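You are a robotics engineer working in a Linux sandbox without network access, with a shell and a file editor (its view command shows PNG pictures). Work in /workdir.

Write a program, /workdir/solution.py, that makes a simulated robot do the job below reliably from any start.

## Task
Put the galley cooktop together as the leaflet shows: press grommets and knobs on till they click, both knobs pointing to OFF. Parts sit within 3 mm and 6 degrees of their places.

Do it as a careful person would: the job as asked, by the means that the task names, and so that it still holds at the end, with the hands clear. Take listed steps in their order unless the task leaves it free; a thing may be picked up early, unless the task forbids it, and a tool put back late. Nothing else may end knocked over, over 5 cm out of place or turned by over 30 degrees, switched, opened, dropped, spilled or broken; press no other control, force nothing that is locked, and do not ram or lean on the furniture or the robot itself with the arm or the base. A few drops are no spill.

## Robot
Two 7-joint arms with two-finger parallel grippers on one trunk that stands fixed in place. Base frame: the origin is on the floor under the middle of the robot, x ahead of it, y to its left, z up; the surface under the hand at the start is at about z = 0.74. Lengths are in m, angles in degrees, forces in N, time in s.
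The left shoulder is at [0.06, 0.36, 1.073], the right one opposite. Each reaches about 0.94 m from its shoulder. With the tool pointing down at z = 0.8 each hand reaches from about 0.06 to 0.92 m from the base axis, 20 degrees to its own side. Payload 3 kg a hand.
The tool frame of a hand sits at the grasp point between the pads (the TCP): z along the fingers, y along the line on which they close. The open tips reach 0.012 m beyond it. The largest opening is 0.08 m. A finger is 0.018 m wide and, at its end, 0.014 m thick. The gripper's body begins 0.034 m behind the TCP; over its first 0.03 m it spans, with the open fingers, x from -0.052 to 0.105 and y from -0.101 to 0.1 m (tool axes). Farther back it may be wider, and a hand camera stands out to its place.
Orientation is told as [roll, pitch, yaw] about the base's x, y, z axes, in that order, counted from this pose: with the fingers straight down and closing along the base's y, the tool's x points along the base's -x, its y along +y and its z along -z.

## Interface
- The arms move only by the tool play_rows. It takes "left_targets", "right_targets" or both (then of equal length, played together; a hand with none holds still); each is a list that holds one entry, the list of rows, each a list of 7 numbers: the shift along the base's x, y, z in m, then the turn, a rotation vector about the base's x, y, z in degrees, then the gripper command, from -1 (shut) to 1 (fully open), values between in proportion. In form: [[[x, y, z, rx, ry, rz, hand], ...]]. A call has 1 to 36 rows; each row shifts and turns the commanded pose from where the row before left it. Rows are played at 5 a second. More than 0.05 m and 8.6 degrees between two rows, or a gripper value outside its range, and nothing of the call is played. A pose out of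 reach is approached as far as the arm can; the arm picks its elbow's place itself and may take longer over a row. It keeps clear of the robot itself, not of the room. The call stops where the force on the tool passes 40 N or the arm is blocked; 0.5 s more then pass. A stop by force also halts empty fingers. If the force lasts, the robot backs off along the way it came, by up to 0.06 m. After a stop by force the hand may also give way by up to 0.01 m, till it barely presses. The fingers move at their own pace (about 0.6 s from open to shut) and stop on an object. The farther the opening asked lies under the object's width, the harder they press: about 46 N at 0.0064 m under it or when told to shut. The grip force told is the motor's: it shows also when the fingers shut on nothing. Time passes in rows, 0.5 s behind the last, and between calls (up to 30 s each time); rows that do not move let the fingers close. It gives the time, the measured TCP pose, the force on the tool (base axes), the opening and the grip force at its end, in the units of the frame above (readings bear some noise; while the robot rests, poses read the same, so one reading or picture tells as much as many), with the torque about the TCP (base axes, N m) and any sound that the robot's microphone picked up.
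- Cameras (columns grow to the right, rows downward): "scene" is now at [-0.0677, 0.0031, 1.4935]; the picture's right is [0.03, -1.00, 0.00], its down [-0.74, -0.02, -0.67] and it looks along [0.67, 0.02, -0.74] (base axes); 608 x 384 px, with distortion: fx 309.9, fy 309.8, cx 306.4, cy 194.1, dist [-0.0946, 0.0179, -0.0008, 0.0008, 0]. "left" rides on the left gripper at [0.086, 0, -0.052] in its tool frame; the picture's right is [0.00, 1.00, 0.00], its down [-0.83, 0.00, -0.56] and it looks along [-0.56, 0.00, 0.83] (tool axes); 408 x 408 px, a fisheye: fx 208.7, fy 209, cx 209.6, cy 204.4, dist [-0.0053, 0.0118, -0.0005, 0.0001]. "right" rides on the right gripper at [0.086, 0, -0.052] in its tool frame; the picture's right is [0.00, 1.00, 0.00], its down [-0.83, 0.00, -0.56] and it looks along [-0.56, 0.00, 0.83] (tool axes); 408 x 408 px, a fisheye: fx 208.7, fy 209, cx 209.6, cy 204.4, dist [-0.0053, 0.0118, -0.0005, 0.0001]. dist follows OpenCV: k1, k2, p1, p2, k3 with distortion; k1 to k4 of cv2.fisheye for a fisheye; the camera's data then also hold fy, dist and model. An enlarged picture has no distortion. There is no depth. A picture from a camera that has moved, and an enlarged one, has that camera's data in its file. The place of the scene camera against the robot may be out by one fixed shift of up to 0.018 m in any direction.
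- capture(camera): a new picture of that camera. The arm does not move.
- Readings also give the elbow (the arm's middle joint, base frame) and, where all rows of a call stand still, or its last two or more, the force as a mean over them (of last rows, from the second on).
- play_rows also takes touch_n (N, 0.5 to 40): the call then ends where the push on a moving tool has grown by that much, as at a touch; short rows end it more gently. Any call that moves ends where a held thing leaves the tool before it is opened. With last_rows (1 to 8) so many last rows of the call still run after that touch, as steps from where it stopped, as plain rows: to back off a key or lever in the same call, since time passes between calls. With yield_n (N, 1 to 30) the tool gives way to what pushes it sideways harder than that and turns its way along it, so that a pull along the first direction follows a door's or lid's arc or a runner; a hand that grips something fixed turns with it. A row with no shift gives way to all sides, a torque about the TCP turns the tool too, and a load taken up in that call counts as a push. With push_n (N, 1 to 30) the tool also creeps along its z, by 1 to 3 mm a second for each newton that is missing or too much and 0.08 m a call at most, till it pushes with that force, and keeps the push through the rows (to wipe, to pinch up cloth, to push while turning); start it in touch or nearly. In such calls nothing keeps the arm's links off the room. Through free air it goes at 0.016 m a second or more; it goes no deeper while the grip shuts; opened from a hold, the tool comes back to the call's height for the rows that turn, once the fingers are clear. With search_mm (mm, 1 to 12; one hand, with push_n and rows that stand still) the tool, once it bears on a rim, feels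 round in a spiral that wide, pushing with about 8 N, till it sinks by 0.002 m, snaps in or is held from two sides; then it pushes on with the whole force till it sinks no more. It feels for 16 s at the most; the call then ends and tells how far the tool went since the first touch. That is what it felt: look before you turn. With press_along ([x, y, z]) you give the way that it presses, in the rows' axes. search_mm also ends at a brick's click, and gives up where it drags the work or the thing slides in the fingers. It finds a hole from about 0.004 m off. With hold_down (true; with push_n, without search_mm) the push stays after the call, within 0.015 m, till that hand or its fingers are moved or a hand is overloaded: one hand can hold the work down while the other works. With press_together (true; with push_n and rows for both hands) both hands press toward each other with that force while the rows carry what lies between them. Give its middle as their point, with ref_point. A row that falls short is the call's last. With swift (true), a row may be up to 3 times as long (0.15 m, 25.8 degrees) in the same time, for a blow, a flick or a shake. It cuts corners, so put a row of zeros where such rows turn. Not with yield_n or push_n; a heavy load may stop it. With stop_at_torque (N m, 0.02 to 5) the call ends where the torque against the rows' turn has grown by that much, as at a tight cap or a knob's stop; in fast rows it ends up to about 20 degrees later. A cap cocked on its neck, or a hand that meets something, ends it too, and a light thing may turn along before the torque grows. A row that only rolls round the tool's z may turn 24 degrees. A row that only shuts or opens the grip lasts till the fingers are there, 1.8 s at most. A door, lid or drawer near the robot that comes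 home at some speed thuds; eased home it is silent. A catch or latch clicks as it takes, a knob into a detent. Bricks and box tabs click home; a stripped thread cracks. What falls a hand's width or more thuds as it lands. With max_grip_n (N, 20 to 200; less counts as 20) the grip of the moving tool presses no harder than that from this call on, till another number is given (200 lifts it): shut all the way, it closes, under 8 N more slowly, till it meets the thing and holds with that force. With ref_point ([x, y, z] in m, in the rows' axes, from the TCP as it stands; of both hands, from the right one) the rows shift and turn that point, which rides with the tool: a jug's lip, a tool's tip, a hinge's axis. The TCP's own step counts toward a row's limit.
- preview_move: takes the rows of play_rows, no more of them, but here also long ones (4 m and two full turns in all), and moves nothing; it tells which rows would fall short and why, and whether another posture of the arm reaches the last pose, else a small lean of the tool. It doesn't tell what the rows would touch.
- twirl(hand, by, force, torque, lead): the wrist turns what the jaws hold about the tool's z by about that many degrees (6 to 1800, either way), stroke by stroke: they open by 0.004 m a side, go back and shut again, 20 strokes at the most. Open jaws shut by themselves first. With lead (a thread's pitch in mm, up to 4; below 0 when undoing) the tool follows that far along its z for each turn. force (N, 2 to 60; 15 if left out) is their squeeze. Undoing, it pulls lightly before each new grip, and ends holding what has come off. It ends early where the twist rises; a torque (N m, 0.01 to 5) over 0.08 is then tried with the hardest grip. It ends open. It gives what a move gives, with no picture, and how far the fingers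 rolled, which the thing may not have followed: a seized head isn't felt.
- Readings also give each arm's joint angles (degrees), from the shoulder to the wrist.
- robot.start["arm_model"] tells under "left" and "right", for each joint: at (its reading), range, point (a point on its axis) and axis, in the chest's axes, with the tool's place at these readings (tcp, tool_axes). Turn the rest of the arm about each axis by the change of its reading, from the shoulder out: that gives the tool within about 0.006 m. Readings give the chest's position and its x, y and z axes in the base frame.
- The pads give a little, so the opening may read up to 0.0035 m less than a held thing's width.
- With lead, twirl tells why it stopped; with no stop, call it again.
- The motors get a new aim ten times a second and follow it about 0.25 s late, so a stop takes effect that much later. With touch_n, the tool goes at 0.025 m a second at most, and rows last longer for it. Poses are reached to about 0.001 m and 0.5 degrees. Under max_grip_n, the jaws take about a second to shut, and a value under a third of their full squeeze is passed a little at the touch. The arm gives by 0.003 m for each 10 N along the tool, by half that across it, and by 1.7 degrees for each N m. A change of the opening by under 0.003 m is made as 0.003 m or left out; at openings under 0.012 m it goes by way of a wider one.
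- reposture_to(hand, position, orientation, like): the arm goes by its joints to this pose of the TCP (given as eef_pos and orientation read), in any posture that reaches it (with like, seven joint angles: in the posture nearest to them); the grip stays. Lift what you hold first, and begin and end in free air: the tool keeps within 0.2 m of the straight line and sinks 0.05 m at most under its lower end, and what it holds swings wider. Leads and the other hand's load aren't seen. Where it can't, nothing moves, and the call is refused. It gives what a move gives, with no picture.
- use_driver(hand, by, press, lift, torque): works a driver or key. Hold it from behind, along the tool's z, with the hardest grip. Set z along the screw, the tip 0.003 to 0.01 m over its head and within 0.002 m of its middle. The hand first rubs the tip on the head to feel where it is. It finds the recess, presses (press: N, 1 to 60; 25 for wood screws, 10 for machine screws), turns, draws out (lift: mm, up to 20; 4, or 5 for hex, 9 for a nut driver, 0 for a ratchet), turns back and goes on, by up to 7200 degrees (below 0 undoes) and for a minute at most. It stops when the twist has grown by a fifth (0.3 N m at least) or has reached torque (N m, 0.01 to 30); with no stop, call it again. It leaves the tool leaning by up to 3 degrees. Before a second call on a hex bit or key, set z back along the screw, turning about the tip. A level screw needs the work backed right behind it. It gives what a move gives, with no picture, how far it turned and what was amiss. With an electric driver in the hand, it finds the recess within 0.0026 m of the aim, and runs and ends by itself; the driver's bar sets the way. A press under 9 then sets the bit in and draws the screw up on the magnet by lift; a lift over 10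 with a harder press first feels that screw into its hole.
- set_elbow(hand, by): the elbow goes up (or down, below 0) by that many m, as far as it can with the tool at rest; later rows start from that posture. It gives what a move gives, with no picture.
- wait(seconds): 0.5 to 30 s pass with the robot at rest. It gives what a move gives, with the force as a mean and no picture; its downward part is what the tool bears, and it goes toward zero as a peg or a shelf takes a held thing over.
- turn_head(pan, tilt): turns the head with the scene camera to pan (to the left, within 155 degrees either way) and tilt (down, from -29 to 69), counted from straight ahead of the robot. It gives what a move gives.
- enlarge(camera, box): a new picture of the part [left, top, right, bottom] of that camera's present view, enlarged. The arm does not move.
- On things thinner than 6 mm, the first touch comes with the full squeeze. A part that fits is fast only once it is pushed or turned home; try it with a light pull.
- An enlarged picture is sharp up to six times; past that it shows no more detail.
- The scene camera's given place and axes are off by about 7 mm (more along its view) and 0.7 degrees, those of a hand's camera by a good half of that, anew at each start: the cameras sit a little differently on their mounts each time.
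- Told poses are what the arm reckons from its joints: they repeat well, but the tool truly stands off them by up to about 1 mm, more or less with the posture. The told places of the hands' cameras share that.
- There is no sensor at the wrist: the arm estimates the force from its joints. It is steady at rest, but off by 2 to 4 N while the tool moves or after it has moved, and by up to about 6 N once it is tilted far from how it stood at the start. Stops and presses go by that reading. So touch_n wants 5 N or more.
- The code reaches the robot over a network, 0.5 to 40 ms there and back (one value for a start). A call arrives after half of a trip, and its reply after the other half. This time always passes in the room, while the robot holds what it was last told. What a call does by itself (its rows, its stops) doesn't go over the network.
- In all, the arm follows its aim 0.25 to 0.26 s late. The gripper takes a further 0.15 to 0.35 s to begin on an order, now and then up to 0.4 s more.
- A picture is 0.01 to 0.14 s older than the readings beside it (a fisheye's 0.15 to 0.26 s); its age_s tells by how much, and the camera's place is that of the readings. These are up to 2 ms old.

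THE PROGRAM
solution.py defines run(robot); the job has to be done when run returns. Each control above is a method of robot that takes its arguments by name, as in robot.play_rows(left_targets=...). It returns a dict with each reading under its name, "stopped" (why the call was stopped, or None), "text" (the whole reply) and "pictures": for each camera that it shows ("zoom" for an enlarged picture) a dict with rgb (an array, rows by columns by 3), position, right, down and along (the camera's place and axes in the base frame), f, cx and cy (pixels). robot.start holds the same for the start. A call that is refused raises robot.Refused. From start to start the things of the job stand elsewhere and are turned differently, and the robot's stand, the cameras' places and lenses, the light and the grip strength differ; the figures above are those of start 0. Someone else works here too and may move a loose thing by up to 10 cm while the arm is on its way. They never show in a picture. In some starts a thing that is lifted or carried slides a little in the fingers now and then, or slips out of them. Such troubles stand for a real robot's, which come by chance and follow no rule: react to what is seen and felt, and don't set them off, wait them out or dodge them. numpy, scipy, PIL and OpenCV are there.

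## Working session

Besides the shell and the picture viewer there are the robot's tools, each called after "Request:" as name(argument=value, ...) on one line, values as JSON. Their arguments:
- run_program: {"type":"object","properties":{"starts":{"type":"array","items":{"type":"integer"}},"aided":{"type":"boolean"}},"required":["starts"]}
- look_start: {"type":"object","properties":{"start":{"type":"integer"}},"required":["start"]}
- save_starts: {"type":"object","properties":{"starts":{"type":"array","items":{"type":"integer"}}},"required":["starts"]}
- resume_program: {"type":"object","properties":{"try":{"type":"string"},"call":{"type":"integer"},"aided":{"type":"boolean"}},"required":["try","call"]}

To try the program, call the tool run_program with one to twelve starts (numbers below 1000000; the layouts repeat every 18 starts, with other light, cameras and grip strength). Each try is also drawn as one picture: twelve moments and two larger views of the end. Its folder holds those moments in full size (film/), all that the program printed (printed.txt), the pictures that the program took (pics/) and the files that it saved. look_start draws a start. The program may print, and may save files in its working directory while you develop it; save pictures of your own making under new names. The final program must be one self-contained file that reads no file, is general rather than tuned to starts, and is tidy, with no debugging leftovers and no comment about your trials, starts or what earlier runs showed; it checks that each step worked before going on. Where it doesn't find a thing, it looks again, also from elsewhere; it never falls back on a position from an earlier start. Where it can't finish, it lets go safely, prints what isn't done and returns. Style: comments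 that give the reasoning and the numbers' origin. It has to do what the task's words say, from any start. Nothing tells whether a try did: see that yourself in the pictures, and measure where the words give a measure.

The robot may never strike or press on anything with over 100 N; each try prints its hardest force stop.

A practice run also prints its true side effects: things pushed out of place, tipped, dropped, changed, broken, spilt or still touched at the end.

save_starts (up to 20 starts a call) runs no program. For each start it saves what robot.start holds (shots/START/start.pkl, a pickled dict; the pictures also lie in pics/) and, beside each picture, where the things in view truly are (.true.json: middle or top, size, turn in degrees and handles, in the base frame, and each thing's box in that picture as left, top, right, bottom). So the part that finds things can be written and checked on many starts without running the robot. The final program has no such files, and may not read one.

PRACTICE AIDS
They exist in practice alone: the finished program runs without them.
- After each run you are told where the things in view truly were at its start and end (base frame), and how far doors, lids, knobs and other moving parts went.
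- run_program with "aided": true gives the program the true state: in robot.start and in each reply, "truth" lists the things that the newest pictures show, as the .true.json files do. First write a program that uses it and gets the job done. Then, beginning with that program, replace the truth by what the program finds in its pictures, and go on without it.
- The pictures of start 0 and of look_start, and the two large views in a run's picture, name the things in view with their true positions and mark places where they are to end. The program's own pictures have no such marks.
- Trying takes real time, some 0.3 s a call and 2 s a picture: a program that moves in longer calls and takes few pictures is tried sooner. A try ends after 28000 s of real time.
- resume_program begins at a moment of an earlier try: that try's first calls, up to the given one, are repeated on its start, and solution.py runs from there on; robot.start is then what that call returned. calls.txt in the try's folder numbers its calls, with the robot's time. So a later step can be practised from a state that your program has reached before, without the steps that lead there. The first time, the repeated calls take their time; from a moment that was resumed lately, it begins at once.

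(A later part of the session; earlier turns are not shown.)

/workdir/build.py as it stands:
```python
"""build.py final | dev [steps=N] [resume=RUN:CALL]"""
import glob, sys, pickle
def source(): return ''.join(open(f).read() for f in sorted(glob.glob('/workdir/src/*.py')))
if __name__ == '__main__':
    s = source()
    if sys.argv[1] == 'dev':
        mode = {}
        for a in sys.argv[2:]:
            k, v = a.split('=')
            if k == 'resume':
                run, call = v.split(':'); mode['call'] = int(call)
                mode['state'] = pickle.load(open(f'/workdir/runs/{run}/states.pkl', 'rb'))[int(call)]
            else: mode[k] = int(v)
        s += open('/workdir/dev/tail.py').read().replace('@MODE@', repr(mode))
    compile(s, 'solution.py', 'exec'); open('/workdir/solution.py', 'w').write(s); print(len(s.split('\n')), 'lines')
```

```bash
cd /workdir && sed -n 36,222p src/h_job.py
```

```text
            T = search_widely(KIT, T, self.view(carry(T, block(-0.25, 0.45, -0.45, 0.45))), 0.25, 15)
            view = self.view(carry(T, block(-0.15, 0.15, -0.2, 0.2)))
            T = search_widely(KIT, T, view, 0.016, 2.5)
            T = fit_from_afar(KIT, T, view, 0.03, [20, 20, 20, 1, 1, 1], [4, 3, 3, 2, 2, 1.5, 1, 1])
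            found, total = borne_out(KIT, T, [view])
            if found > 0.55 * total:
                self.cooktop_seen = inverse(view.camera) @ T
                middle = view.point_at(view.project(T[:3, 3]), PLATE_HEIGHT)
                self.bench.cooktop = pose(middle, (0, 0, np.arctan2(T[1, 0], T[0, 0])))
                return
        raise Trouble("the cooktop isn't to be seen")

    def follow_cooktop(self):
        """The board is loose on the table, so a mishap may have shifted it."""
        bench = self.bench
        view = self.view(carry(bench.cooktop, block(-0.22, 0.22, -0.27, 0.27)), bench.fixtures())
        T = fit(KIT, search_widely(KIT, bench.cooktop, view, 0.1, 10), [view], [5, 5, 0.01, 0.01, 0.01, 2], [3, 2, 2, 1.5])
        now, before = (borne_out(KIT, place, [view])[0] for place in (T, bench.cooktop))
        if now > 1.25 * before:
            self.cooktop_seen = inverse(view.camera) @ T
            bench.shift(T @ inverse(bench.cooktop))

    def find_leaflet(self):
        """It matters only as something to keep off."""
        cooktop = self.bench.cooktop
        view = self.view(carry(cooktop, grid((0.15, 0.55), (-0.33, 0.33), (TABLE * MM, 0.21))), [(KIT, cooktop)])
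        T = search_widely(LEAFLET, cooktop @ pose((0.25, 0, TABLE * MM)), view, 0.12, 15)
        T = fit(LEAFLET, T, [view], [5, 5, 0.1, 0.01, 0.01, 2], [4, 3, 2])
        found, total = borne_out(LEAFLET, T, [view])
        self.bench.leaflet = T if found > 0.45 * total else None

    def find_parts(self):
        """Look for the loose parts anew, in six overlapping pictures of the board and round it."""
        bench = self.bench
        for part in bench.parts:
            part.score = 0                  # an old sighting stands until a sure one replaces it
        bench.riddles.clear()
        terrain, screens = Terrain(bench, []), [(KIT, bench.cooktop), *bench.fixtures()]
        views = [self.view(carry(bench.cooktop, block(*xs, *ys)), screens)
                 for ys in ((-0.56, -0.14), (0.14, 0.56), (-0.21, 0.21)) for xs in ((-0.22, 0.06), (-0.02, 0.28))]
        for least_likeness in LIKENESS_LEVELS:
            for view in views:
                spot_parts(view, bench, terrain, least_likeness)
            if not bench.missing(least_score=SURE / 2):
                break


def calibrate(arm, cooktop):
    """Find how the hand's camera truly sits, and with that the cooktop's true pose.

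    The pads, whose place in the tool is known, give the camera's place; the level plate its lean.
    """
    pads, pad_view = pad_edges(arm.width), arm.view(arm.tool[:3, 3], arm.width / 2 + 0.02)
    pad_view.screens = []
    told, plate_view = pad_view.told, arm.wide_view()
    seen = fit_from_afar(pads, arm.tool, pad_view, 0.01, [2, 2, 2, 0.3, 0.3, 0.3], [1, 1, 0.7])
    camera = plate_view.camera = arm.tool @ inverse(seen) @ told
    cooktop = fit(COOKTOP, search_widely(COOKTOP, cooktop, plate_view, 0.04, 2.5), [plate_view],
                  [5, 5, 1, 0.01, 0.01, 1.5], [3, 3, 2, 2])

    def poses(x):
        return camera @ pose(x[:3], x[3:6]), nudged(cooktop, x[6:9], (0, 0, x[9]))

    def seen_as(x):
        camera, cooktop = poses(x)
        return inverse(camera) @ arm.tool, inverse(camera) @ cooktop

    camera, cooktop = poses(settle([(pads, pad_view), (COOKTOP, plate_view)], seen_as,
                                   [0.003] * 3 + [0.6 * DEG] * 3 + [0.005, 0.005, 0.001, 1.5 * DEG],
                                   np.array([1.5, 1.5, 1.5, 1, 1, 1, 0.7, 0.7]) * MM))
    pad_view.camera = plate_view.camera = camera
    for shape, T, view, least in ((pads, arm.tool, pad_view, 0.72), (COOKTOP, cooktop, plate_view, 0.45)):
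        found, total = borne_out(shape, T, [view])
        if found <= least * total:
            raise Trouble(f"the {arm.side} camera doesn't show the pads and the cooktop clearly")
    arm.mount = inverse(told) @ camera
    return cooktop


def look_at(arm, part, bench):
    """Correct a part's pose from close by. False if it isn't where it was thought to be."""
    kind = part.kind
    view = arm.view(part.middle, kind.shape.radius + 0.012, [(KIT, bench.cooktop), *bench.screens(part)])
    floor = carry(part.T, kind.shape.skin)[:, 2].min()
    score, _, T = recognise(kind, view, view.project(part.middle), floor, 0.012, guess=part.T)
    if score < 0:
        return False
    part.T = squared_up(kind, grounded(kind, T, view, Terrain(bench, [])))
    return True


def look_at_load(arm, view):
    """Correct the pose of the part in the hand. False if the hand doesn't hold it."""
    kind = arm.load.kind
    # Rubber is squeezed to the opening; that reads 0.8 mm under it, as the pads give.
    squeezed = np.diag([1, min((arm.width + 0.0008) / arm.grip.width, 1) if kind.soft else 1, 1, 1])
    # Between the pads it can only slide, swing about the line on which they close, and spin.
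    axes, best = arm.tool[:3, :3], (-np.inf, -np.inf, None)
    shifts = grid(span(0.007, 0.0007), [0], span(0.007, 0.0007)) @ axes.T
    for swings in ([0], (-10, 10, -20, 20, -35, 35, -55, 55, -80, 80)):
        for swing in swings:
            T = arm.tool @ pose((0, 0, 0.005), (0, swing * DEG, 0)) @ pose((0, 0, -0.005)) @ arm.hold
            T = sweep(kind.shape, arm.tool @ squeezed @ inverse(arm.tool) @ T, view, shifts, 0.0006)[1]
            T = fit(kind.shape, T, [view], [3, 1, 3, 2, 10, 1], [2.5, 2, 1.5, 1, 1, 0.7, 0.5], axes)
            best = max(best, (*judge(kind, T, view), T), key=lambda result: result[1])
        if best[0] > 0.7:
            break
    if best[0] < 0:
        return False
    hold = inverse(squeezed) @ inverse(arm.tool) @ best[2]
    arm.hold = pose(hold[:3, 3], Rotation.from_matrix(hold[:3, :3]).as_rotvec())
    return True


def drift_at(point, views, bench):
    """How the cooktop and what is on it stand off their known poses, as seen from this posture.

    The told pose of the tool errs by a millimetre, differently from place to place.
    """
    things = [(COOKTOP, bench.cooktop), *bench.fixtures()]

    def drift(x):
        return pose(point + x[:3], (0, 0, x[3])) @ pose(-point)

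    cameras = [inverse(view.camera) for view in views]
    return drift(settle([(shape, view) for shape, _ in things for view in views],
                        lambda x: [camera @ drift(x) @ T for _, T in things for camera in cameras],
                        [0.0012, 0.0012, 0.0005, 0.2 * DEG], np.array([2, 1.5, 1, 0.7]) * MM))


def offset(kind, T, wanted):
    """How far a part stands off a pose: shift (m) and angle, but for turns that don't show."""
    shift = carry(T, kind.shape.middle) - carry(wanted, kind.shape.middle)
    if kind.round:
        return shift, angle_between(T[:3, 2], wanted[:3, 2])
    return shift, min(np.linalg.norm(turn_between(T, wanted @ turn)) for turn in kind.turns)


def is_seated(kind, T, wanted):
    """A part in its seat can't be off by more than its play; the limits allow for the camera's error.

    One that isn't in it stands on the rim, 6 mm or more too high, or it leans.
    """
    shift, angle = offset(kind, T, wanted)
    proud = 0.002 if kind.clicks else 0     # until it is pressed home
    return np.hypot(*shift[:2]) < 0.004 and abs(shift[2] - proud) < 0.0035 and angle < 5 * DEG


# ---------------------------------------------------------------------------
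# The job
# ---------------------------------------------------------------------------

PATIENCE = 8                                # mishaps in one of the leaflet's steps before giving up
# Points of the cooktop's frame to look down on. Each look takes in 0.15 m round its point.
LOOKOUTS = [(0.18, -0.12), (0.18, 0.12), (-0.12, -0.42), (0.18, -0.32), (0.02, -0.27), (-0.15, -0.15), (-0.15, 0.1),
            (0.06, -0.5), (0.02, 0), (-0.08, 0.3), (0.14, 0.3), (-0.08, 0.5), (0.14, 0.5)]


class Job:
    def __init__(self, robot):
        self.bench = Bench()
        self.head = Head(robot, self.bench)
        self.arms = [Arm(robot, "left"), Arm(robot, "right")]
        self.searches = 0

    # -- getting about

    def terrain(self, without=None):
        if self.bench.cooktop is None:
            return None
        return Terrain(self.bench, [part for part in self.bench.parts if part is not without])

    def park(self, but=None):
        """Only one arm is ever over the work, so the two can't meet."""
        for arm in self.arms:
            if arm is but or arm.is_parked():
                continue
            way = route(arm, arm.parking, self.terrain(arm.load))
            if not arm.would_reach(way) or arm.play(way):
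                arm.go(raised(arm.tool, max(arm.parking[2, 3] - arm.tool[2, 3], 0)))
            # The arm picks its elbow's place itself, and winds itself up over many moves. A move
            # by the joints may sink by 0.05 m and swings wide, so it needs free air.
            if (not arm.is_parked() or abs(arm.joints - arm.AT_EASE).max() > 40) \
                    and arm.tool[2, 3] > PLATE_HEIGHT + 0.2:
                arm.unwind()

    def travel(self, arm, goal):
```

```bash
cd /workdir && cat dev/tail.py && python build.py dev cap=6
```

```text
# ===== development harness =====
import pickle, time, traceback, sys
MODE = @MODE@
class Recorder:
    def __init__(s, robot):
        s.robot, s.start, s.Refused, s.n, s.clock = robot, robot.start, robot.Refused, 0, 0
        s.f = open('rec.pkl', 'wb'); s.dump('start', {}, robot.start)
    def dump(s, name, kw, r):
        r = dict(r)
        if r.get('pictures'):
            r['pictures'] = {k: dict(p, rgb=cv2.imencode('.png', np.asarray(p['rgb']))[1]) for k, p in r['pictures'].items()}
        pickle.dump((name, kw, r), s.f); s.f.flush()
    def __getattr__(s, name):
        def call(**kw):
            r = getattr(s.robot, name)(**kw); s.n += 1; s.clock = r.get('clock', s.clock); s.dump(name, kw, r)
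            if (r.get('stopped') and 'as much as was asked' not in r['stopped']) or r.get('heard') or 'fall short' in r['text']:
                log('   !', name, {k: v for k, v in kw.items() if 'targets' not in k}, str(r.get('stopped')).split(': ',1)[-1].split('; the comm')[0][:110], r.get('heard', ''), r['text'][:250] if name == 'preview_move' else '')
            return r
        return call
LOG = None; ROBOT = None; CPU0 = time.process_time()
def log(*a):
    print(f'[{ROBOT.n} {ROBOT.clock:.0f}s cpu{time.process_time()-CPU0:.0f}]', *a, file=LOG, flush=True)
def vec(T):
    return f'{(T[:3,3]*1000).round(1).tolist()} {(Rotation.from_matrix(T[:3,:3]).as_rotvec()/DEG).round(1).tolist()}'
def tvec(T):
    return f'{(T[:3,3]*1000).round(1).tolist()} rpy{Rotation.from_matrix((T@TOOL_DOWN)[:3,:3]).as_euler("xyz",degrees=True).round(0).tolist()}'
def pstr(p):
    return f'{p.kind.name} mid{(p.middle*1000).round(1).tolist()} tilt{angle_between(p.T[:3,2],UP)/DEG:.0f} merit{p.merit*1000:.0f}'
def wrap(owner, name, before=None, after=None):
    f = owner[name] if isinstance(owner, dict) else getattr(owner, name)
    def w(*a, **k):
        c = before(*a, **k) if before else None
        r = f(*a, **k)
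        if after: after(r, c, *a, **k)
        return r
    owner.__setitem__(name, w) if isinstance(owner, dict) else setattr(owner, name, w)
G = globals(); LAST = {}
def keep(r, c, kind, T, view):
    if r[1] > LAST.get('m', -9): LAST.update(m=r[1], s=r[0])
wrap(G, 'judge', after=keep)
wrap(Head, 'find_cooktop', after=lambda r, c, h: log('cooktop', vec(h.bench.cooktop)))
wrap(Head, 'find_leaflet', after=lambda r, c, h: log('leaflet', None if h.bench.leaflet is None else vec(h.bench.leaflet)))
wrap(Head, 'find_parts', after=lambda r, c, h: log('parts', *['\n      ' + pstr(p) for p in h.bench.parts if p.seat is None], '\n   missing', [k.name for k in h.bench.missing()]))
wrap(Job, 'search_by_hand', before=lambda j, k: set(k) & set(j.bench.missing()), after=lambda r, c, j, k: c and log('by hand', *['\n      ' + pstr(p) for p in j.bench.parts if p.seat is None], '\n   missing', [k.name for k in j.bench.missing()]))
wrap(G, 'calibrate', after=lambda r, c, arm, T: log('calibrated', arm.side, 'mount', vec(arm.mount), 'cooktop', vec(r)))
wrap(G, 'look_at', before=lambda arm, p, b: (LAST.clear(), p.middle)[1], after=lambda r, c, arm, p, b: log('  look', r, f'score {LAST.get("s",0):.2f}', pstr(p), 'moved', ((p.middle - c) * 1000).round(1).tolist()))
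wrap(G, 'look_at_load', before=lambda arm, v: (LAST.clear(), arm.hold)[1], after=lambda r, c, arm, v: log('  load', r, f'score {LAST.get("s",0):.2f}', 'w', arm.width, 'shift', ((carry(arm.hold, arm.load.kind.shape.middle) - carry(c, arm.load.kind.shape.middle)) * 1000).round(1).tolist(), 'turn', (turn_between(c, arm.hold) / DEG).round(1).tolist()))
wrap(G, 'drift_at', after=lambda r, c, p, v, b: log('  drift', ((carry(r, p) - p) * 1000).round(1).tolist(), round(np.arctan2(r[1, 0], r[0, 0]) / DEG, 2)))
wrap(Job, 'plan', after=lambda r, c, j, p, arms: log(' plan', pstr(p), None if r is None else f'{r.arm.side} cost {r.cost:.1f} seat {r.goal.seat} grasp {tvec(r.grasp)} place {tvec(r.target @ r.handle)}'))
wrap(Job, 'take', after=lambda r, c, j, p, plan: log('  gripped', plan.arm.width, plan.arm.squeeze, 'off', ((plan.arm.tool - plan.grasp)[:3, 3] * 1000).round(1).tolist()))
wrap(Job, 'lower', after=lambda r, c, j, arm, tool, entry: log('  lowered', r, 'off', ((arm.tool - tool)[:3, 3] * 1000).round(1).tolist()))
wrap(G, 'offset', after=lambda r, c, *a: log(f'  offset {(r[0]*1000).round(1).tolist()} mm {r[1]/DEG:.1f} deg'))
wrap(Arm, 'unwind', before=lambda a: a.joints, after=lambda r, c, a: log('  unwound', a.side, c.round().tolist(), a.joints.round().tolist()))
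wrap(Job, 'press', before=lambda j, p: log(' press', pstr(p)))
def state(j):
    b = j.bench
    return dict(cooktop=b.cooktop, leaflet=b.leaflet, parts=[dict(p.__dict__, kind=KINDS.index(p.kind)) for p in b.parts], seen=j.head.cooktop_seen,
                blanks=[dict(p.__dict__, kind=KINDS.index(p.kind)) for p in b.blanks],
                lens=dict(j.head.lens, rgb=np.zeros(j.head.lens['rgb'].shape[:2] + (0,))),
                arms=[dict({k: v for k, v in a.__dict__.items() if k != 'robot'}, grip=None, load=None, lens=dict(a.lens, rgb=np.zeros((408, 408, 0)))) for a in j.arms])
def restore(robot, S):
    j = Job.__new__(Job); j.searches = 1; j.bench = b = Bench(); j.head = Head(robot, b); j.head.lens, j.head.cooktop_seen = S['lens'], S['seen']
    b.cooktop, b.leaflet = S['cooktop'], S['leaflet']; j.arms = []
    for d in S['parts']:
        p = Part(None, None); p.__dict__.update(d, kind=KINDS[d['kind']]); b.parts.append(p)
    for d in S.get('blanks', []):
        p = Part(None, None); p.__dict__.update(d, kind=KINDS[d['kind']]); b.blanks.append(p)
    for d in S['arms']:
        a = Arm.__new__(Arm); a.__dict__.update(d, robot=robot); a.read(robot.start); j.arms.append(a)
    return j
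STATES = {}
def checkpoint(j, *a):
    STATES[ROBOT.n] = pickle.dumps(state(j)); log('== advance')
    if isinstance(ROBOT, Recorder): pickle.dump(STATES, open('states.pkl', 'wb'))
wrap(Job, 'advance', before=checkpoint)
class Enough(Exception): pass
COUNT = dict(survey=0, drops=0)
def capped(j, kinds):
    COUNT['survey'] += 1
    if COUNT['survey'] > MODE.get('cap', 99): j.park(); raise Enough()
wrap(Job, 'survey', before=capped)
wrap(Head, 'follow_cooktop', before=lambda h: h.bench.cooktop, after=lambda r, c, h: c is not h.bench.cooktop and log('cooktop moved to', vec(h.bench.cooktop)))
if 'drop' in MODE:
    _play = Arm.play; RNG = []
    def play(arm, poses, **o):
        if not RNG: RNG.append(np.random.default_rng(int(abs(ROBOT.start['pictures']['scene']['position'][0]) * 1e6)))
        if arm.load is None or len(poses) < 6 or o or sys._getframe(1).f_code.co_name != 'travel' or COUNT['drops'] >= MODE.get('drops', 3) or RNG[0].random() > MODE['drop'] / 100:
            return _play(arm, poses, **o)
        k = RNG[0].integers(2, len(poses)); COUNT['drops'] += 1; was = arm.opening
        if k: _play(arm, poses[:k])
        log('FORCED DROP', arm.load.kind.name, tvec(arm.tool)); arm.opening = min(arm.width + 0.01, 0.08); _play(arm, poses[k:k + 2]); arm.open_to(was); arm.stay(2)
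        return 'dropped'
    Arm.play = play
_print = print
def print(*a, **k):
    _print(*a, **k)
    if 'file' not in k: log('PRINT', *a)
def run(robot, recorded=True):
    global LOG, ROBOT
    ROBOT = robot = Recorder(robot) if recorded else robot
    LOG = open('log.txt', 'w') if recorded else sys.stdout
    try:
        if 'state' in MODE:
            job = restore(robot, pickle.loads(MODE['state'])); job.prepare = lambda: None; ROBOT.n = MODE['call']
        else:
            job = Job(robot)
        if 'gather' in MODE:
            G['spot_parts'] = lambda *a: []
            if MODE['gather'] == 0: Job.search_by_hand = lambda j, k: None
        if 'steps' in MODE: del STEPS[MODE['steps']:]
        if MODE.get('steps') == 0: wrap(Job, 'assemble', before=checkpoint)
        job.work()
    except Exception:
        print(traceback.format_exc()[-1500:])
    log('end')
2046 lines
```

Request:
run_program(starts=[37,38,40,42,43,49,50,52], aided=true)

```text
start 37: the program ran to its end; ended at 723 s after 444 calls; force stops 0; side effects: none; picture: runs/017_start37/film.png
truly, at the start (base frame, m): pan support middle [0.334, 0.491, 0.772], turned -94.0 degrees; pan support middle [0.553, 0.446, 0.772], turned 112.0 degrees; large burner crown middle [0.601, -0.137, 0.75], turned -148.0 degrees; large burner disc middle [0.492, -0.119, 0.756], turned 4.0 degrees; small burner crown middle [0.418, -0.123, 0.759], turned -75.0 degrees; small burner disc middle [0.425, -0.195, 0.756], turned -90.0 degrees; knob bezel middle [0.248, 0.045, 0.751], turned -91.0 degrees; knob bezel middle [0.355, -0.19, 0.753], turned -90.0 degrees; rubber grommet middle [0.257, -0.293, 0.758], turned -8.0 degrees; rubber grommet middle [0.322, -0.07, 0.758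], turned 159.0 degrees; rubber grommet middle [0.44, -0.308, 0.748], turned 89.0 degrees; rubber grommet middle [0.574, -0.229, 0.758], turned -121.0 degrees; cooktop knob middle [0.272, -0.118, 0.762], turned -159.0 degrees; cooktop knob middle [0.247, -0.238, 0.759], turned 125.0 degrees; cooktop body middle [0.41, 0.13, 0.783], turned -90.0 degrees; cooktop kit board middle [0.42, 0.13, 0.75], turned -90.0 degrees
truly, at the end (base frame, m): pan support middle [0.442, 0.212, 0.821], turned -90.0 degrees; pan support middle [0.443, 0.048, 0.821], turned 0.0 degrees; large burner crown middle [0.443, 0.212, 0.809], turned -103.0 degrees; large burner disc middle [0.443, 0.212, 0.821], turned 19.0 degrees; small burner crown middle [0.442, 0.048, 0.809], turned -76.0 degrees; small burner disc middle [0.443, 0.048, 0.821], turned -75.0 degrees; knob bezel middle [0.324, 0.07, 0.801], turned 28.0 degrees; knob bezel middle [0.324, 0.19, 0.801], turned -45.0 degrees; rubber grommet middle [0.385, 0.106, 0.798], turned -59.0 degrees; rubber grommet middle [0.5, -0.01, 0.798], turned 23.0 degrees; rubber grommet middle [0.385, 0.27, 0.798], turned -72.0 degrees; cooktop knob middle [0.324, 0.19, 0.819], turned -90.0 degrees; cooktop knob middle [0.324, 0.07, 0.819], turned -90.0 degrees
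Looking round again: there is no way to take the grommet.
Looking round again: there is no way to take the grommet.
Looking round again: the pan support slipped out of the left hand.
The cooktop is put together.

start 38: the program ran to its end; ended at 491 s after 407 calls; force stops 0; side effects: none; picture: runs/017_start38/film.png
truly, at the start (base frame, m): pan support middle [0.398, 0.46, 0.772], turned -21.0 degrees; pan support middle [0.588, 0.436, 0.772], turned 118.0 degrees; large burner crown middle [0.631, -0.278, 0.759], turned -139.0 degrees; large burner disc middle [0.631, -0.164, 0.756], turned 113.0 degrees; small burner crown middle [0.52, -0.112, 0.759], turned 25.0 degrees; small burner disc middle [0.475, -0.195, 0.756], turned -90.0 degrees; knob bezel middle [0.427, -0.101, 0.753], turned -76.0 degrees; knob bezel middle [0.405, -0.19, 0.753], turned -90.0 degrees; rubber grommet middle [0.322, -0.269, 0.758], turned 134.0 degrees; rubber grommet middle [0.402, -0.298, 0.758], turned -77.0 degrees; rubber grommet middle [0.46, -0.299, 0.758], turned 123.0 degrees; rubber grommet middle [0.53, -0.208, 0.758], turned 114.0 degrees; cooktop knob middle [0.293, 0.012, 0.758], turned -174.0 degrees; cooktop knob middle [0.296, -0.125, 0.759], turned -165.0 degrees; cooktop body middle [0.46, 0.13, 0.783], turned -90.0 degrees; cooktop kit board middle [0.47, 0.13, 0.75], turned -90.0 degrees
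truly, at the end (base frame, m): pan support middle [0.492, 0.212, 0.821], turned 90.0 degrees; pan support middle [0.493, 0.048, 0.821], turned 0.0 degrees; large burner crown middle [0.493, 0.212, 0.809], turned -95.0 degrees; large burner disc middle [0.493, 0.212, 0.821], turned 143.0 degrees; small burner crown middle [0.493, 0.048, 0.809], turned 9.0 degrees; small burner disc middle [0.492, 0.048, 0.821], turned -75.0 degrees; knob bezel middle [0.374, 0.07, 0.801], turned -61.0 degrees; knob bezel middle [0.374, 0.189, 0.801], turned -45.0 degrees; rubber grommet middle [0.55, -0.01, 0.798], turned -92.0 degrees; rubber grommet middle [0.435, 0.105, 0.798], turned 118.0 degrees; rubber grommet middle [0.435, 0.269, 0.798], turned 150.0 degrees; cooktop knob middle [0.374, 0.19, 0.819], turned -90.0 degrees; cooktop knob middle [0.374, 0.07, 0.819], turned -90.0 degrees
Looking round again: the pan support isn't to be seen in the hand.
Looking round again: the knob doesn't sit right.
The cooktop is put together.

start 40: the program ran to its end; ended at 366 s after 331 calls; force stops 0; side effects: none; picture: runs/017_start40/film.png
truly, at the start (base frame, m): pan support middle [0.419, 0.394, 0.772], turned -59.0 degrees; pan support middle [0.622, 0.369, 0.768], turned 80.0 degrees; large burner crown middle [0.625, -0.216, 0.759], turned 92.0 degrees; large burner disc middle [0.634, -0.303, 0.756], turned -102.0 degrees; small burner crown middle [0.506, -0.209, 0.759], turned -2.0 degrees; small burner disc middle [0.475, -0.295, 0.756], turned -90.0 degrees; knob bezel middle [0.405, -0.205, 0.753], turned -90.0 degrees; knob bezel middle [0.405, -0.29, 0.753], turned -90.0 degrees; rubber grommet middle [0.311, -0.108, 0.758], turned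 96.0 degrees; rubber grommet middle [0.335, -0.306, 0.758], turned 91.0 degrees; rubber grommet middle [0.306, -0.416, 0.748], turned 177.0 degrees; rubber grommet middle [0.6, -0.373, 0.758], turned 28.0 degrees; cooktop knob middle [0.335, -0.205, 0.762], turned -40.0 degrees; cooktop knob middle [0.405, -0.411, 0.758], turned -93.0 degrees; cooktop body middle [0.46, 0.03, 0.783], turned -90.0 degrees; cooktop kit board middle [0.47, 0.03, 0.75], turned -90.0 degrees
truly, at the end (base frame, m): pan support middle [0.493, 0.112, 0.821], turned 0.0 degrees; pan support middle [0.493, -0.052, 0.821], turned 0.0 degrees; large burner crown middle [0.492, 0.112, 0.809], turned 167.0 degrees; large burner disc middle [0.492, 0.112, 0.821], turned -54.0 degrees; small burner crown middle [0.493, -0.052, 0.809], turned -17.0 degrees; small burner disc middle [0.493, -0.052, 0.821], turned -60.0 degrees; knob bezel middle [0.375, -0.03, 0.801], turned -89.0 degrees; knob bezel middle [0.374, 0.09, 0.801], turned -45.0 degrees; rubber grommet middle [0.435, 0.006, 0.798], turned 136.0 degrees; rubber grommet middle [0.435, 0.17, 0.798], turned 149.0 degrees; rubber grommet middle [0.55, -0.109, 0.798], turned 106.0 degrees; rubber grommet middle [0.55, 0.055, 0.798], turned 74.0 degrees; cooktop knob middle [0.374, 0.09, 0.819], turned -87.0 degrees; cooktop knob middle [0.374, -0.03, 0.819], turned -90.0 degrees
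The cooktop is put together.

start 42: the program ran to its end; ended at 427 s after 345 calls; force stops 0; side effects: none; picture: runs/017_start42/film.png
truly, at the start (base frame, m): pan support middle [0.33, 0.389, 0.768], turned -56.0 degrees; pan support middle [0.509, 0.368, 0.772], turned 24.0 degrees; large burner crown middle [0.538, -0.389, 0.759], turned -9.0 degrees; large burner disc middle [0.504, -0.199, 0.756], turned -24.0 degrees; small burner crown middle [0.425, -0.205, 0.759], turned -90.0 degrees; small burner disc middle [0.425, -0.295, 0.756], turned -90.0 degrees; knob bezel middle [0.248, -0.035, 0.751], turned -84.0 degrees; knob bezel middle [0.434, -0.405, 0.751], turned -127.0 degrees; rubber grommet middle [0.339, -0.348, 0.758], turned -45.0 degrees; rubber grommet middle [0.376, -0.399, 0.758], turned 95.0 degrees; rubber grommet middle [0.258, -0.214, 0.758], turned 80.0 degrees; rubber grommet middle [0.566, -0.283, 0.758], turned 122.0 degrees; cooktop knob middle [0.339, -0.197, 0.762], turned 96.0 degrees; cooktop knob middle [0.28, -0.328, 0.762], turned -45.0 degrees; galley cooktop leaflet middle [0.731, 0.127, 0.873], turned -98.0 degrees; cooktop body middle [0.41, 0.03, 0.783], turned -90.0 degrees
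truly, at the end (base frame, m): pan support middle [0.443, 0.112, 0.821], turned -90.0 degrees; pan support middle [0.442, -0.052, 0.821], turned -90.0 degrees; large burner crown middle [0.442, 0.112, 0.809], turned 50.0 degrees; large burner disc middle [0.442, 0.113, 0.821], turned -24.0 degrees; small burner crown middle [0.442, -0.052, 0.809], turned -77.0 degrees; small burner disc middle [0.442, -0.051, 0.821], turned -61.0 degrees; knob bezel middle [0.324, -0.029, 0.801], turned 21.0 degrees; knob bezel middle [0.324, 0.09, 0.801], turned 40.0 degrees; rubber grommet middle [0.385, 0.006, 0.798], turned 0.0 degrees; rubber grommet middle [0.5, -0.109, 0.798], turned 76.0 degrees; rubber grommet middle [0.385, 0.17, 0.798], turned 76.0 degrees; rubber grommet middle [0.5, 0.055, 0.798], turned 160.0 degrees; cooktop knob middle [0.324, 0.09, 0.819], turned -90.0 degrees; cooktop knob middle [0.324, -0.03, 0.819], turned -90.0 degrees
Looking round again: the small burner crown isn't where it was seen.
The cooktop is put together.

start 43: the program ran to its end; ended at 363 s after 330 calls; force stops 0; side effects: none; picture: runs/017_start43/film.png
truly, at the start (base frame, m): pan support middle [0.479, 0.415, 0.772], turned -43.0 degrees; pan support middle [0.679, 0.411, 0.768], turned -31.0 degrees; large burner crown middle [0.61, -0.155, 0.759], turned -90.0 degrees; large burner disc middle [0.698, -0.223, 0.752], turned 160.0 degrees; small burner crown middle [0.525, -0.155, 0.759], turned -90.0 degrees; small burner disc middle [0.525, -0.245, 0.756], turned -90.0 degrees; knob bezel middle [0.455, -0.155, 0.753], turned -90.0 degrees; knob bezel middle [0.417, -0.354, 0.752], turned 66.0 degrees; rubber grommet middle [0.406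, -0.145, 0.758], turned -50.0 degrees; rubber grommet middle [0.356, -0.312, 0.758], turned -112.0 degrees; rubber grommet middle [0.572, -0.34, 0.758], turned 102.0 degrees; rubber grommet middle [0.633, -0.262, 0.758], turned -111.0 degrees; cooktop knob middle [0.496, -0.362, 0.758], turned -37.0 degrees; cooktop knob middle [0.44, -0.236, 0.762], turned 24.0 degrees; cooktop body middle [0.51, 0.08, 0.783], turned -90.0 degrees; galley cooktop leaflet middle [0.809, 0.057, 0.873], turned -91.0 degrees
truly, at the end (base frame, m): pan support middle [0.542, 0.162, 0.821], turned 0.0 degrees; pan support middle [0.543, -0.002, 0.821], turned -90.0 degrees; large burner crown middle [0.542, 0.162, 0.809], turned -104.0 degrees; large burner disc middle [0.542, 0.161, 0.821], turned -152.0 degrees; small burner crown middle [0.542, -0.002, 0.809], turned -106.0 degrees; small burner disc middle [0.543, -0.001, 0.821], turned -60.0 degrees; knob bezel middle [0.425, 0.02, 0.801], turned -135.0 degrees; knob bezel middle [0.424, 0.141, 0.801], turned -127.0 degrees; rubber grommet middle [0.6, 0.105, 0.798], turned -43.0 degrees; rubber grommet middle [0.485, 0.22, 0.798], turned -61.0 degrees; rubber grommet middle [0.485, 0.056, 0.798], turned 74.0 degrees; rubber grommet middle [0.6, -0.059, 0.798], turned -91.0 degrees; cooktop knob middle [0.424, 0.02, 0.819], turned -91.0 degrees; cooktop knob middle [0.424, 0.14, 0.819], turned -91.0 degrees
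The cooktop is put together.

start 49: the program ran to its end; ended at 465 s after 382 calls; force stops 1, the hardest at 40 N; side effects: none; picture: runs/017_start49/film.png
truly, at the start (base frame, m): pan support middle [0.461, 0.378, 0.772], turned -123.0 degrees; pan support middle [0.668, 0.301, 0.772], turned 177.0 degrees; large burner crown middle [0.701, -0.41, 0.756], turned 38.0 degrees; large burner disc middle [0.696, -0.266, 0.756], turned 23.0 degrees; small burner crown middle [0.576, -0.176, 0.759], turned -179.0 degrees; small burner disc middle [0.575, -0.295, 0.756], turned -90.0 degrees; knob bezel middle [0.505, -0.205, 0.753], turned -90.0 degrees; knob bezel middle [0.47, -0.279, 0.753], turned 139.0 degrees; rubber grommet middle [0.545, -0.399, 0.758], turned 82.0 degrees; rubber grommet middle [0.466, -0.334, 0.758], turned -5.0 degrees; rubber grommet middle [0.591, -0.365, 0.759], turned -90.0 degrees; rubber grommet middle [0.727, -0.334, 0.758], turned -167.0 degrees; cooktop knob middle [0.41, -0.371, 0.762], turned 9.0 degrees; cooktop knob middle [0.398, -0.265, 0.76], turned 159.0 degrees; cooktop body middle [0.56, 0.03, 0.783], turned -90.0 degrees; cooktop kit board middle [0.57, 0.03, 0.75], turned -90.0 degrees
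truly, at the end (base frame, m): pan support middle [0.592, -0.052, 0.821], turned 180.0 degrees; pan support middle [0.592, 0.113, 0.821], turned 180.0 degrees; large burner crown middle [0.593, 0.112, 0.809], turned -169.0 degrees; large burner disc middle [0.592, 0.112, 0.821], turned 52.0 degrees; small burner crown middle [0.592, -0.051, 0.809], turned 135.0 degrees; small burner disc middle [0.593, -0.051, 0.821], turned -76.0 degrees; knob bezel middle [0.474, -0.03, 0.801], turned -72.0 degrees; knob bezel middle [0.474, 0.09, 0.801], turned 168.0 degrees; rubber grommet middle [0.65, -0.109, 0.798], turned 61.0 degrees; rubber grommet middle [0.535, 0.17, 0.798], turned -1.0 degrees; rubber grommet middle [0.65, 0.055, 0.798], turned -48.0 degrees; rubber grommet middle [0.535, 0.006, 0.798], turned -124.0 degrees; cooktop knob middle [0.474, -0.03, 0.819], turned -89.0 degrees; cooktop knob middle [0.474, 0.09, 0.819], turned -90.0 degrees
Looking round again: the bezel slipped out of the left hand.
Looking round again: the grip on the bezel isn't right.
The cooktop is put together.

start 50: the program ran to its end; ended at 505 s after 393 calls; force stops 0; side effects: none; picture: runs/017_start50/film.png
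truly, at the start (base frame, m): pan support middle [0.466, 0.409, 0.772], turned -28.0 degrees; pan support middle [0.659, 0.505, 0.768], turned -128.0 degrees; large burner crown middle [0.632, -0.092, 0.759], turned -14.0 degrees; large burner disc middle [0.692, -0.215, 0.754], turned -129.0 degrees; small burner crown middle [0.523, -0.082, 0.759], turned 3.0 degrees; small burner disc middle [0.525, -0.195, 0.756], turned -90.0 degrees; knob bezel middle [0.455, -0.105, 0.753], turned -90.0 degrees; knob bezel middle [0.455, -0.17, 0.753], turned -143.0 degrees; rubber grommet middle [0.385, -0.319, 0.748], turned 171.0 degrees; rubber grommet middle [0.577, -0.24, 0.758], turned 9.0 degrees; rubber grommet middle [0.551, -0.294, 0.758], turned 48.0 degrees; rubber grommet middle [0.682, -0.028, 0.758], turned 79.0 degrees; cooktop knob middle [0.344, 0.084, 0.759], turned -16.0 degrees; cooktop knob middle [0.372, -0.232, 0.762], turned 92.0 degrees; cooktop body middle [0.51, 0.13, 0.783], turned -90.0 degrees; cooktop kit board middle [0.52, 0.13, 0.75], turned -90.0 degrees
truly, at the end (base frame, m): pan support middle [0.543, 0.048, 0.821], turned -90.0 degrees; pan support middle [0.543, 0.212, 0.821], turned 180.0 degrees; large burner crown middle [0.542, 0.212, 0.809], turned -29.0 degrees; large burner disc middle [0.543, 0.212, 0.821], turned 134.0 degrees; small burner crown middle [0.542, 0.048, 0.809], turned -27.0 degrees; small burner disc middle [0.543, 0.048, 0.821], turned -75.0 degrees; knob bezel middle [0.424, 0.07, 0.801], turned -75.0 degrees; knob bezel middle [0.424, 0.19, 0.801], turned -109.0 degrees; rubber grommet middle [0.485, 0.27, 0.798], turned 28.0 degrees; rubber grommet middle [0.485, 0.106, 0.798], turned 0.0 degrees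; rubber grommet middle [0.6, -0.009, 0.798], turned 15.0 degrees; rubber grommet middle [0.6, 0.155, 0.798], turned -13.0 degrees; cooktop knob middle [0.424, 0.07, 0.819], turned -90.0 degrees; cooktop knob middle [0.424, 0.19, 0.819], turned -91.0 degrees
Looking round again: the large burner disc isn't where it was seen.
Looking round again: the large burner disc isn't where it was seen.
The cooktop is put together.

start 52: the program ran to its end; ended at 361 s after 330 calls; force stops 0; side effects: none; picture: runs/017_start52/film.png
truly, at the start (base frame, m): pan support middle [0.381, 0.356, 0.772], turned 74.0 degrees; pan support middle [0.577, 0.383, 0.772], turned -31.0 degrees; large burner crown middle [0.617, -0.206, 0.759], turned -114.0 degrees; large burner disc middle [0.56, -0.295, 0.756], turned -90.0 degrees; small burner crown middle [0.468, -0.224, 0.759], turned 5.0 degrees; small burner disc middle [0.475, -0.295, 0.756], turned -90.0 degrees; knob bezel middle [0.405, -0.205, 0.753], turned -90.0 degrees; knob bezel middle [0.405, -0.29, 0.753], turned -90.0 degrees; rubber grommet middle [0.348, -0.2, 0.758], turned 22.0 degrees; rubber grommet middle [0.299, -0.048, 0.749], turned -52.0 degrees; rubber grommet middle [0.491, -0.365, 0.759], turned -90.0 degrees; rubber grommet middle [0.601, -0.346, 0.758], turned 175.0 degrees; cooktop knob middle [0.325, -0.244, 0.762], turned -104.0 degrees; cooktop knob middle [0.308, -0.353, 0.762], turned 172.0 degrees; cooktop body middle [0.46, 0.03, 0.783], turned -90.0 degrees; galley cooktop leaflet middle [0.799, 0.058, 0.873], turned -86.0 degrees
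truly, at the end (base frame, m): pan support middle [0.492, 0.112, 0.821], turned 90.0 degrees; pan support middle [0.493, -0.052, 0.821], turned -90.0 degrees; large burner crown middle [0.492, 0.112, 0.809], turned -130.0 degrees; large burner disc middle [0.492, 0.112, 0.821], turned -61.0 degrees; small burner crown middle [0.493, -0.052, 0.809], turned 4.0 degrees; small burner disc middle [0.492, -0.052, 0.821], turned -61.0 degrees; knob bezel middle [0.374, -0.03, 0.801], turned -89.0 degrees; knob bezel middle [0.374, 0.09, 0.801], turned -30.0 degrees; rubber grommet middle [0.55, -0.109, 0.798], turned 33.0 degrees; rubber grommet middle [0.435, 0.17, 0.798], turned 119.0 degrees; rubber grommet middle [0.435, 0.006, 0.798], turned -46.0 degrees; rubber grommet middle [0.55, 0.055, 0.798], turned -133.0 degrees; cooktop knob middle [0.374, 0.09, 0.819], turned -90.0 degrees; cooktop knob middle [0.374, -0.03, 0.819], turned -90.0 degrees
The cooktop is put together.
```

```bash
cd /workdir/dev && cat T L && for s in 37 38; do echo "=== $s"; ./T 017_start$s 6 14; done
```

```text
#!/bin/bash
# T RUN [before] [after] : the log round each trouble
W=${W:-210} /workdir/dev/L $1 | grep -B${2:-4} -A${3:-4} 'PRINT [LTGI][^h]\|FORCED\|force on\|lowered False'
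#!/bin/bash
# L RUN FROM TO : compact log between call numbers
grep -v '^      ' /workdir/runs/$1/log.txt | grep -v '== advance\|^   missing \[\]\| parts $\|leaflet' | sed -E 's/ cpu[0-9]+//; s/ merit-?[0-9]+//; s/\.0([],])/\1/g; s/-0([],])/0\1/g; s/, /,/g; s/  +/ /g; s/play_rows //' | awk -v a=${2:-0} -v b=${3:-9999} '{ if (match($0,/^\[[0-9]+/)) n=substr($0,2,RLENGTH-1)+0; if (n>=a && n<=b) print }' | cut -c1-${W:-190}
=== 37
[64 222s] plan grommet mid[438.7,-308.2,749.1] tilt78 right cost 4.6 seat None grasp [435.9,-311.6,759.6] rpy[15,3,13] place [347.6,124.8,815.6] rpy[0,-10,60]
[67 226s] look True score 1.28 grommet mid[438.8,-309.3,748.3] tilt77 moved [0.1,-1.1,-0.8]
[69 226s] plan grommet mid[438.8,-309.3,748.3] tilt77 right cost 8.5 seat None grasp [440,-309.6,759.1] rpy[7,32,96] place [349.1,123.9,814.8] rpy[0,0,77]
[72 231s] look True score 0.97 grommet mid[439.5,-308.4,748.3] tilt77 moved [0.7,0.9,0]
[72 231s] plan grommet mid[439.5,-308.4,748.3] tilt77 None
[72 231s] plan grommet mid[439.5,-308.4,748.3] tilt77 None
[72 231s] PRINT Looking round again: there is no way to take the grommet.
[84 236s] plan grommet mid[437.4,-307.2,751] tilt78 right cost 14.5 seat None grasp [434,-310.8,761.9] rpy[15,-17,7] place [509.1,34.3,812.7] rpy[0,60,-30]
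[87 271s] look True score 1.17 grommet mid[438.6,-309,748.3] tilt77 moved [1.2,-1.8,-2.6]
[87 271s] plan grommet mid[438.6,-309,748.3] tilt77 None
[87 271s] plan grommet mid[438.6,-309,748.3] tilt77 None
[87 271s] PRINT Looking round again: there is no way to take the grommet.
[99 277s] plan grommet mid[438.3,-307.9,749.6] tilt78 right cost 4.2 seat None grasp [435.6,-311.3,760.1] rpy[15,3,13] place [347.6,124.8,815.6] rpy[0,-10,60]
[102 312s] look True score 1.29 grommet mid[437.9,-309.5,749.4] tilt77 moved [-0.5,-1.6,-0.2]
[104 312s] plan grommet mid[437.9,-309.5,749.4] tilt77 right cost 1.9 seat None grasp [435.1,-312.8,759.9] rpy[15,3,10] place [347.6,124.8,815.6] rpy[0,-10,60]
[107 317s] gripped 0.0156 2.5 off [-0.2,0.2,0]
[113 325s] look True score 0.90 grommet mid[352.4,130.8,805.6] tilt90 moved [1.7,0.9,-0.1]
[115 325s] plan grommet mid[352.4,130.8,805.6] tilt90 right cost 13.3 seat 2 grasp [346.5,120.8,812.7] rpy[0,-30,60] place [505.8,-13.7,809.4] rpy[0,60,-30]
[118 327s] look True score 0.95 grommet mid[351.9,130.9,805.3] tilt90 moved [-0.5,0.1,-0.3]
[120 327s] plan grommet mid[351.9,130.9,805.3] tilt90 right cost 12.5 seat 2 grasp [346,120.9,812.4] rpy[0,-30,60] place [505.8,-13.7,809.4] rpy[0,60,-30]
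[123 332s] ! {} the held thing left the tool 
[123 332s] gripped 0.0144 4.6 off [0.4,0.6,0.2]
[126 337s] load True score 0.99 w 0.0163 shift [0,-1.5,0.8] turn [-0.2,-2.7,0]
[127 337s] drift [-1.6,-0.7,-0.1] -0.04
[129 339s] lowered True off [0.1,-0.1,1.6]
[132 342s] look True score 1.23 grommet mid[498,-10.7,799.9] tilt0 moved [0,0.1,2.3]
--
[314 538s] offset [0.2,0.1,-0.2] mm 0.2 deg
[316 538s] plan pan support mid[335.3,490.4,772] tilt0 left cost 2.6 seat 0 grasp [337.6,519.3,797.4] rpy[0,0,-94] place [442.7,240.5,845.4] rpy[0,0,-90]
[319 544s] look True score 1.01 pan support mid[334.5,491.4,772] tilt0 moved [-0.8,1,0.1]
[321 544s] plan pan support mid[334.5,491.4,772] tilt0 left cost 1.6 seat 0 grasp [336.6,520.2,797.6] rpy[0,0,-94] place [442.7,240.5,845.4] rpy[0,0,-90]
[324 548s] gripped 0.0055 47.1 off [0.4,-0.7,0.2]
[326 549s] ! {} the held thing left the tool 
[326 549s] PRINT Looking round again: the pan support slipped out of the left hand.
 missing ['pan support']
[341 588s] by hand 
[343 588s] plan pan support mid[336.3,502.9,771.9] tilt0 left cost 2.3 seat 0 grasp [337.8,531.9,797.4] rpy[0,0,-93] place [442.7,240.5,845.4] rpy[0,0,-90]
[346 610s] look True score 1.04 pan support mid[335.9,504.5,772.2] tilt0 moved [-0.3,1.6,0.3]
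[348 610s] plan pan support mid[335.9,504.5,772.2] tilt0 left cost 1.3 seat 0 grasp [337.4,533.4,797.8] rpy[0,0,-93] place [442.7,240.5,845.4] rpy[0,0,-90]
[351 614s] gripped 0.005 47.3 off [0.4,-0.1,-0.9]
[354 617s] load True score 0.89 w 0.005 shift [-0.8,-0.5,0.8] turn [0,-0.2,-0.1]
[355 617s] drift [-0.5,0.5,0] 0.16
[357 620s] lowered True off [-0.1,-0.2,-0.1]
[360 622s] look True score 0.90 pan support mid[442.3,212.2,820.1] tilt0 moved [0.2,0.2,0.2]
[360 622s] offset [0.2,0.2,0.2] mm 0.3 deg
[362 622s] plan bezel mid[245.8,43.6,754.8] tilt10 left cost 2.1 seat 1 grasp [244.7,42.1,764.4] rpy[-9,5,173] place [324.3,69.8,810.5] rpy[0,0,-75]
[365 629s] look True score 0.91 bezel mid[247.9,46.2,750.7] tilt19 moved [2.1,2.6,-4.1]
[367 629s] plan bezel mid[247.9,46.2,750.7] tilt19 left cost 6.1 seat 1 grasp [243.5,46.5,759.9] rpy[-5,8,165] place [324.6,68.6,810.9] rpy[0,-10,-75]
--
[400 664s] plan knob mid[246.6,-237.5,760] tilt27 left cost 11.1 seat 1 grasp [242,-234.8,776] rpy[17,2,-145] place [320.2,69.8,835.1] rpy[0,-20,0]
[403 669s] look True score 1.59 knob mid[245.9,-237.5,759.6] tilt28 moved [-0.7,0,-0.4]
[405 669s] plan knob mid[245.9,-237.5,759.6] tilt28 left cost 10.2 seat 1 grasp [241,-234.9,775.5] rpy[17,2,-144] place [320.2,69.8,835.1] rpy[0,-20,0]
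[408 673s] gripped 0.011 46.7 off [-0.3,-0.2,0.5]
[411 678s] load True score 1.18 w 0.0109 shift [-1.4,-0.5,2.9] turn [-0.4,-0.7,-0.4]
[412 678s] drift [0.9,-1,0.2] 0.16
[414 681s] ! {'touch_n': 7} the force on the tool changed by as much as was asked snap 
[414 681s] lowered True off [-0.8,0.1,0.4]
[416 684s] offset [0,0,0] mm 0.0 deg
[418 684s] plan knob mid[272.3,-117.8,761.9] tilt0 left cost 2.0 seat 0 grasp [273,-119.8,777.2] rpy[0,10,-71] place [326.7,189.8,834.1] rpy[0,10,0]
[421 688s] look True score 1.39 knob mid[271.7,-118.9,762.2] tilt0 moved [-0.6,-1.1,0.4]
[423 688s] plan knob mid[271.7,-118.9,762.2] tilt0 left cost 1.0 seat 0 grasp [272.4,-120.8,777.6] rpy[0,10,-69] place [326.7,189.8,834.1] rpy[0,10,0]
[426 692s] gripped 0.011 47.3 off [0.9,0,0.3]
[429 695s] load True score 0.82 w 0.011 shift [-0.4,-0.3,-0.4] turn [0.5,0,-0.2]
[430 695s] drift [0.5,-0.8,0.3] 0.28
[432 698s] lowered True off [-0.1,0.2,1.4]
[435 700s] look True score 1.61 knob mid[325,189.3,820.5] tilt0 moved [-0.1,0.3,1.4]
[435 700s] offset [-0.1,0.3,1.4] mm 0.3 deg
[435 700s] press knob mid[324.6,189.8,818.8] tilt0
[441 715s] ! {'push_n': 30,'press_along': [0,0,-1]} None snap 
[444 723s] PRINT The cooktop is put together.
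=== 38
[202 224s] offset [0.4,0.2,0.9] mm 0.0 deg
[206 231s] plan pan support mid[588.2,435.7,772.5] tilt0 left cost 1.8 seat 1 grasp [562.8,421.8,798.1] rpy[0,0,29] place [492.4,77,845.9] rpy[0,0,-90]
[209 234s] look True score 1.01 pan support mid[588.8,434.1,772.8] tilt0 moved [0.6,-1.6,0.3]
[211 234s] plan pan support mid[588.8,434.1,772.8] tilt0 left cost -0.8 seat 1 grasp [563.4,420.4,798.4] rpy[0,0,29] place [492.4,77,845.9] rpy[0,0,-90]
[214 238s] gripped 0.0053 36.7 off [0,-0.5,0.6]
[217 242s] load False score -0.15 w 0.0053 shift [0,0,0] turn [0,0,0]
[217 242s] PRINT Looking round again: the pan support isn't to be seen in the hand.
[232 252s] plan pan support mid[491.9,48.3,820.9] tilt0 right cost 1.7 seat 0 grasp [491.8,19.2,846.3] rpy[0,0,90] place [492.5,183,845.9] rpy[0,0,90]
[235 274s] look True score 0.85 pan support mid[492.3,47.1,820.7] tilt0 moved [0.4,-1.2,-0.2]
[237 274s] plan pan support mid[492.3,47.1,820.7] tilt0 right cost -1.8 seat 1 grasp [492.1,18.1,846.2] rpy[0,0,90] place [492.4,19,845.9] rpy[0,0,90]
[240 280s] gripped 0.0053 37.0 off [0.6,0.3,-0.1]
[243 282s] load True score 0.85 w 0.0053 shift [-0.6,-0.2,1] turn [-0.4,0.2,0.3]
[244 282s] drift [0.5,-0.1,-0.7] -0.07
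[246 284s] lowered True off [0,0.3,-0.1]
[249 287s] look True score 0.82 pan support mid[492.8,47.1,820.8] tilt0 moved [-0.1,-0.7,1.1]
[249 287s] offset [-0.1,-0.7,1.1] mm 0.3 deg
[253 296s] plan pan support mid[398.4,459.6,772.6] tilt0 left cost 2.3 seat 0 grasp [409,486.7,798.1] rpy[0,0,-111] place [463.5,212,845.9] rpy[0,0,0]
[256 300s] look True score 1.06 pan support mid[398.8,460.7,772.7] tilt0 moved [0.3,1,0.1]
[258 300s] plan pan support mid[398.8,460.7,772.7] tilt0 left cost -0.3 seat 0 grasp [409.2,487.6,798.4] rpy[0,0,-111] place [463.5,212,845.9] rpy[0,0,0]
[261 304s] gripped 0.0053 36.8 off [-0.7,0,-0.1]
[264 308s] load True score 0.99 w 0.0053 shift [-1.9,-0.7,1.3] turn [-0.2,0,-0.2]
--
[322 362s] load True score 1.17 w 0.011 shift [0.7,-1.2,-2.2] turn [2,-1.9,-0.4]
[323 362s] drift [-0.1,-0.9,0] -0.01
[326 370s] ! {'push_n': 8,'search_mm': 4,'press_along': [0,0,-1]} it sank and bears again,or is held from two sides 
[326 370s] lowered True off [-1.2,-0.2,3.7]
[329 372s] look True score 1.45 knob mid[374.7,69.1,820.7] tilt0 moved [0.3,0,1.4]
[329 372s] offset [0.3,0,1.4] mm 5.7 deg
[329 372s] PRINT Looking round again: the knob doesn't sit right.
 missing ['knob']
[358 432s] by hand 
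[360 432s] plan knob mid[293.6,12.5,759.5] tilt24 left cost 3.5 seat 0 grasp [287.6,10.3,773.6] rpy[24,7,-80] place [376.6,190,834.7] rpy[0,10,0]
[363 451s] look True score 1.59 knob mid[293.2,12.5,758.6] tilt21 moved [-0.4,0,-0.9]
[365 451s] plan knob mid[293.2,12.5,758.6] tilt21 left cost 2.1 seat 0 grasp [287.8,10.4,773] rpy[21,7,-81] place [376.6,190,834.7] rpy[0,10,0]
[368 455s] gripped 0.011 37.2 off [0.1,0,0.1]
[371 459s] load True score 1.31 w 0.011 shift [-0.3,-1.1,-1.4] turn [1.2,-1.4,0.1]
[372 459s] drift [0.2,-1.5,-0.3] 0.14
[374 462s] lowered True off [0.4,0.2,2.7]
[377 464s] look True score 1.50 knob mid[375,188.8,820.7] tilt0 moved [0.4,0.3,1.7]
[377 464s] offset [0.4,0.3,1.7] mm 0.5 deg
[377 464s] press knob mid[374.5,190,819.3] tilt0
[380 467s] ! {'touch_n': 7} the force on the tool changed by as much as was asked snap 
[383 468s] plan knob mid[374.1,70.8,821.6] tilt1 left cost 0.4 seat 1 grasp [374.1,70.5,835.6] rpy[1,0,6] place [374.4,70,833.3] rpy[0,0,0]
[386 469s] look True score 1.24 knob mid[374.7,69.4,820.4] tilt0 moved [0.6,-1.4,-1.1]
[388 469s] plan knob mid[374.7,69.4,820.4] tilt0 left cost -1.3 seat 1 grasp [374.8,69.4,834.4] rpy[0,0,6] place [374.4,70,833.3] rpy[0,0,0]
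[391 473s] gripped 0.011 37.1 off [-0.4,0.1,-0.3]
[394 475s] load True score 1.08 w 0.011 shift [-0.2,-1.1,-0.5] turn [-0.2,-0.6,0.2]
[395 475s] drift [0.6,-1.2,-0.9] 0.08
[397 478s] lowered True off [0,0,2.6]
[400 480s] look True score 1.28 knob mid[374.9,69.1,820.8] tilt0 moved [-0.1,0.2,2.3]
[400 480s] offset [-0.1,0.2,2.3] mm 0.4 deg
[400 480s] press knob mid[374.4,70,819.3] tilt0
[404 485s] ! {'push_n': 30,'press_along': [0,0,-1]} None snap 
[407 491s] PRINT The cooktop is put together.
[407 491s] end
```

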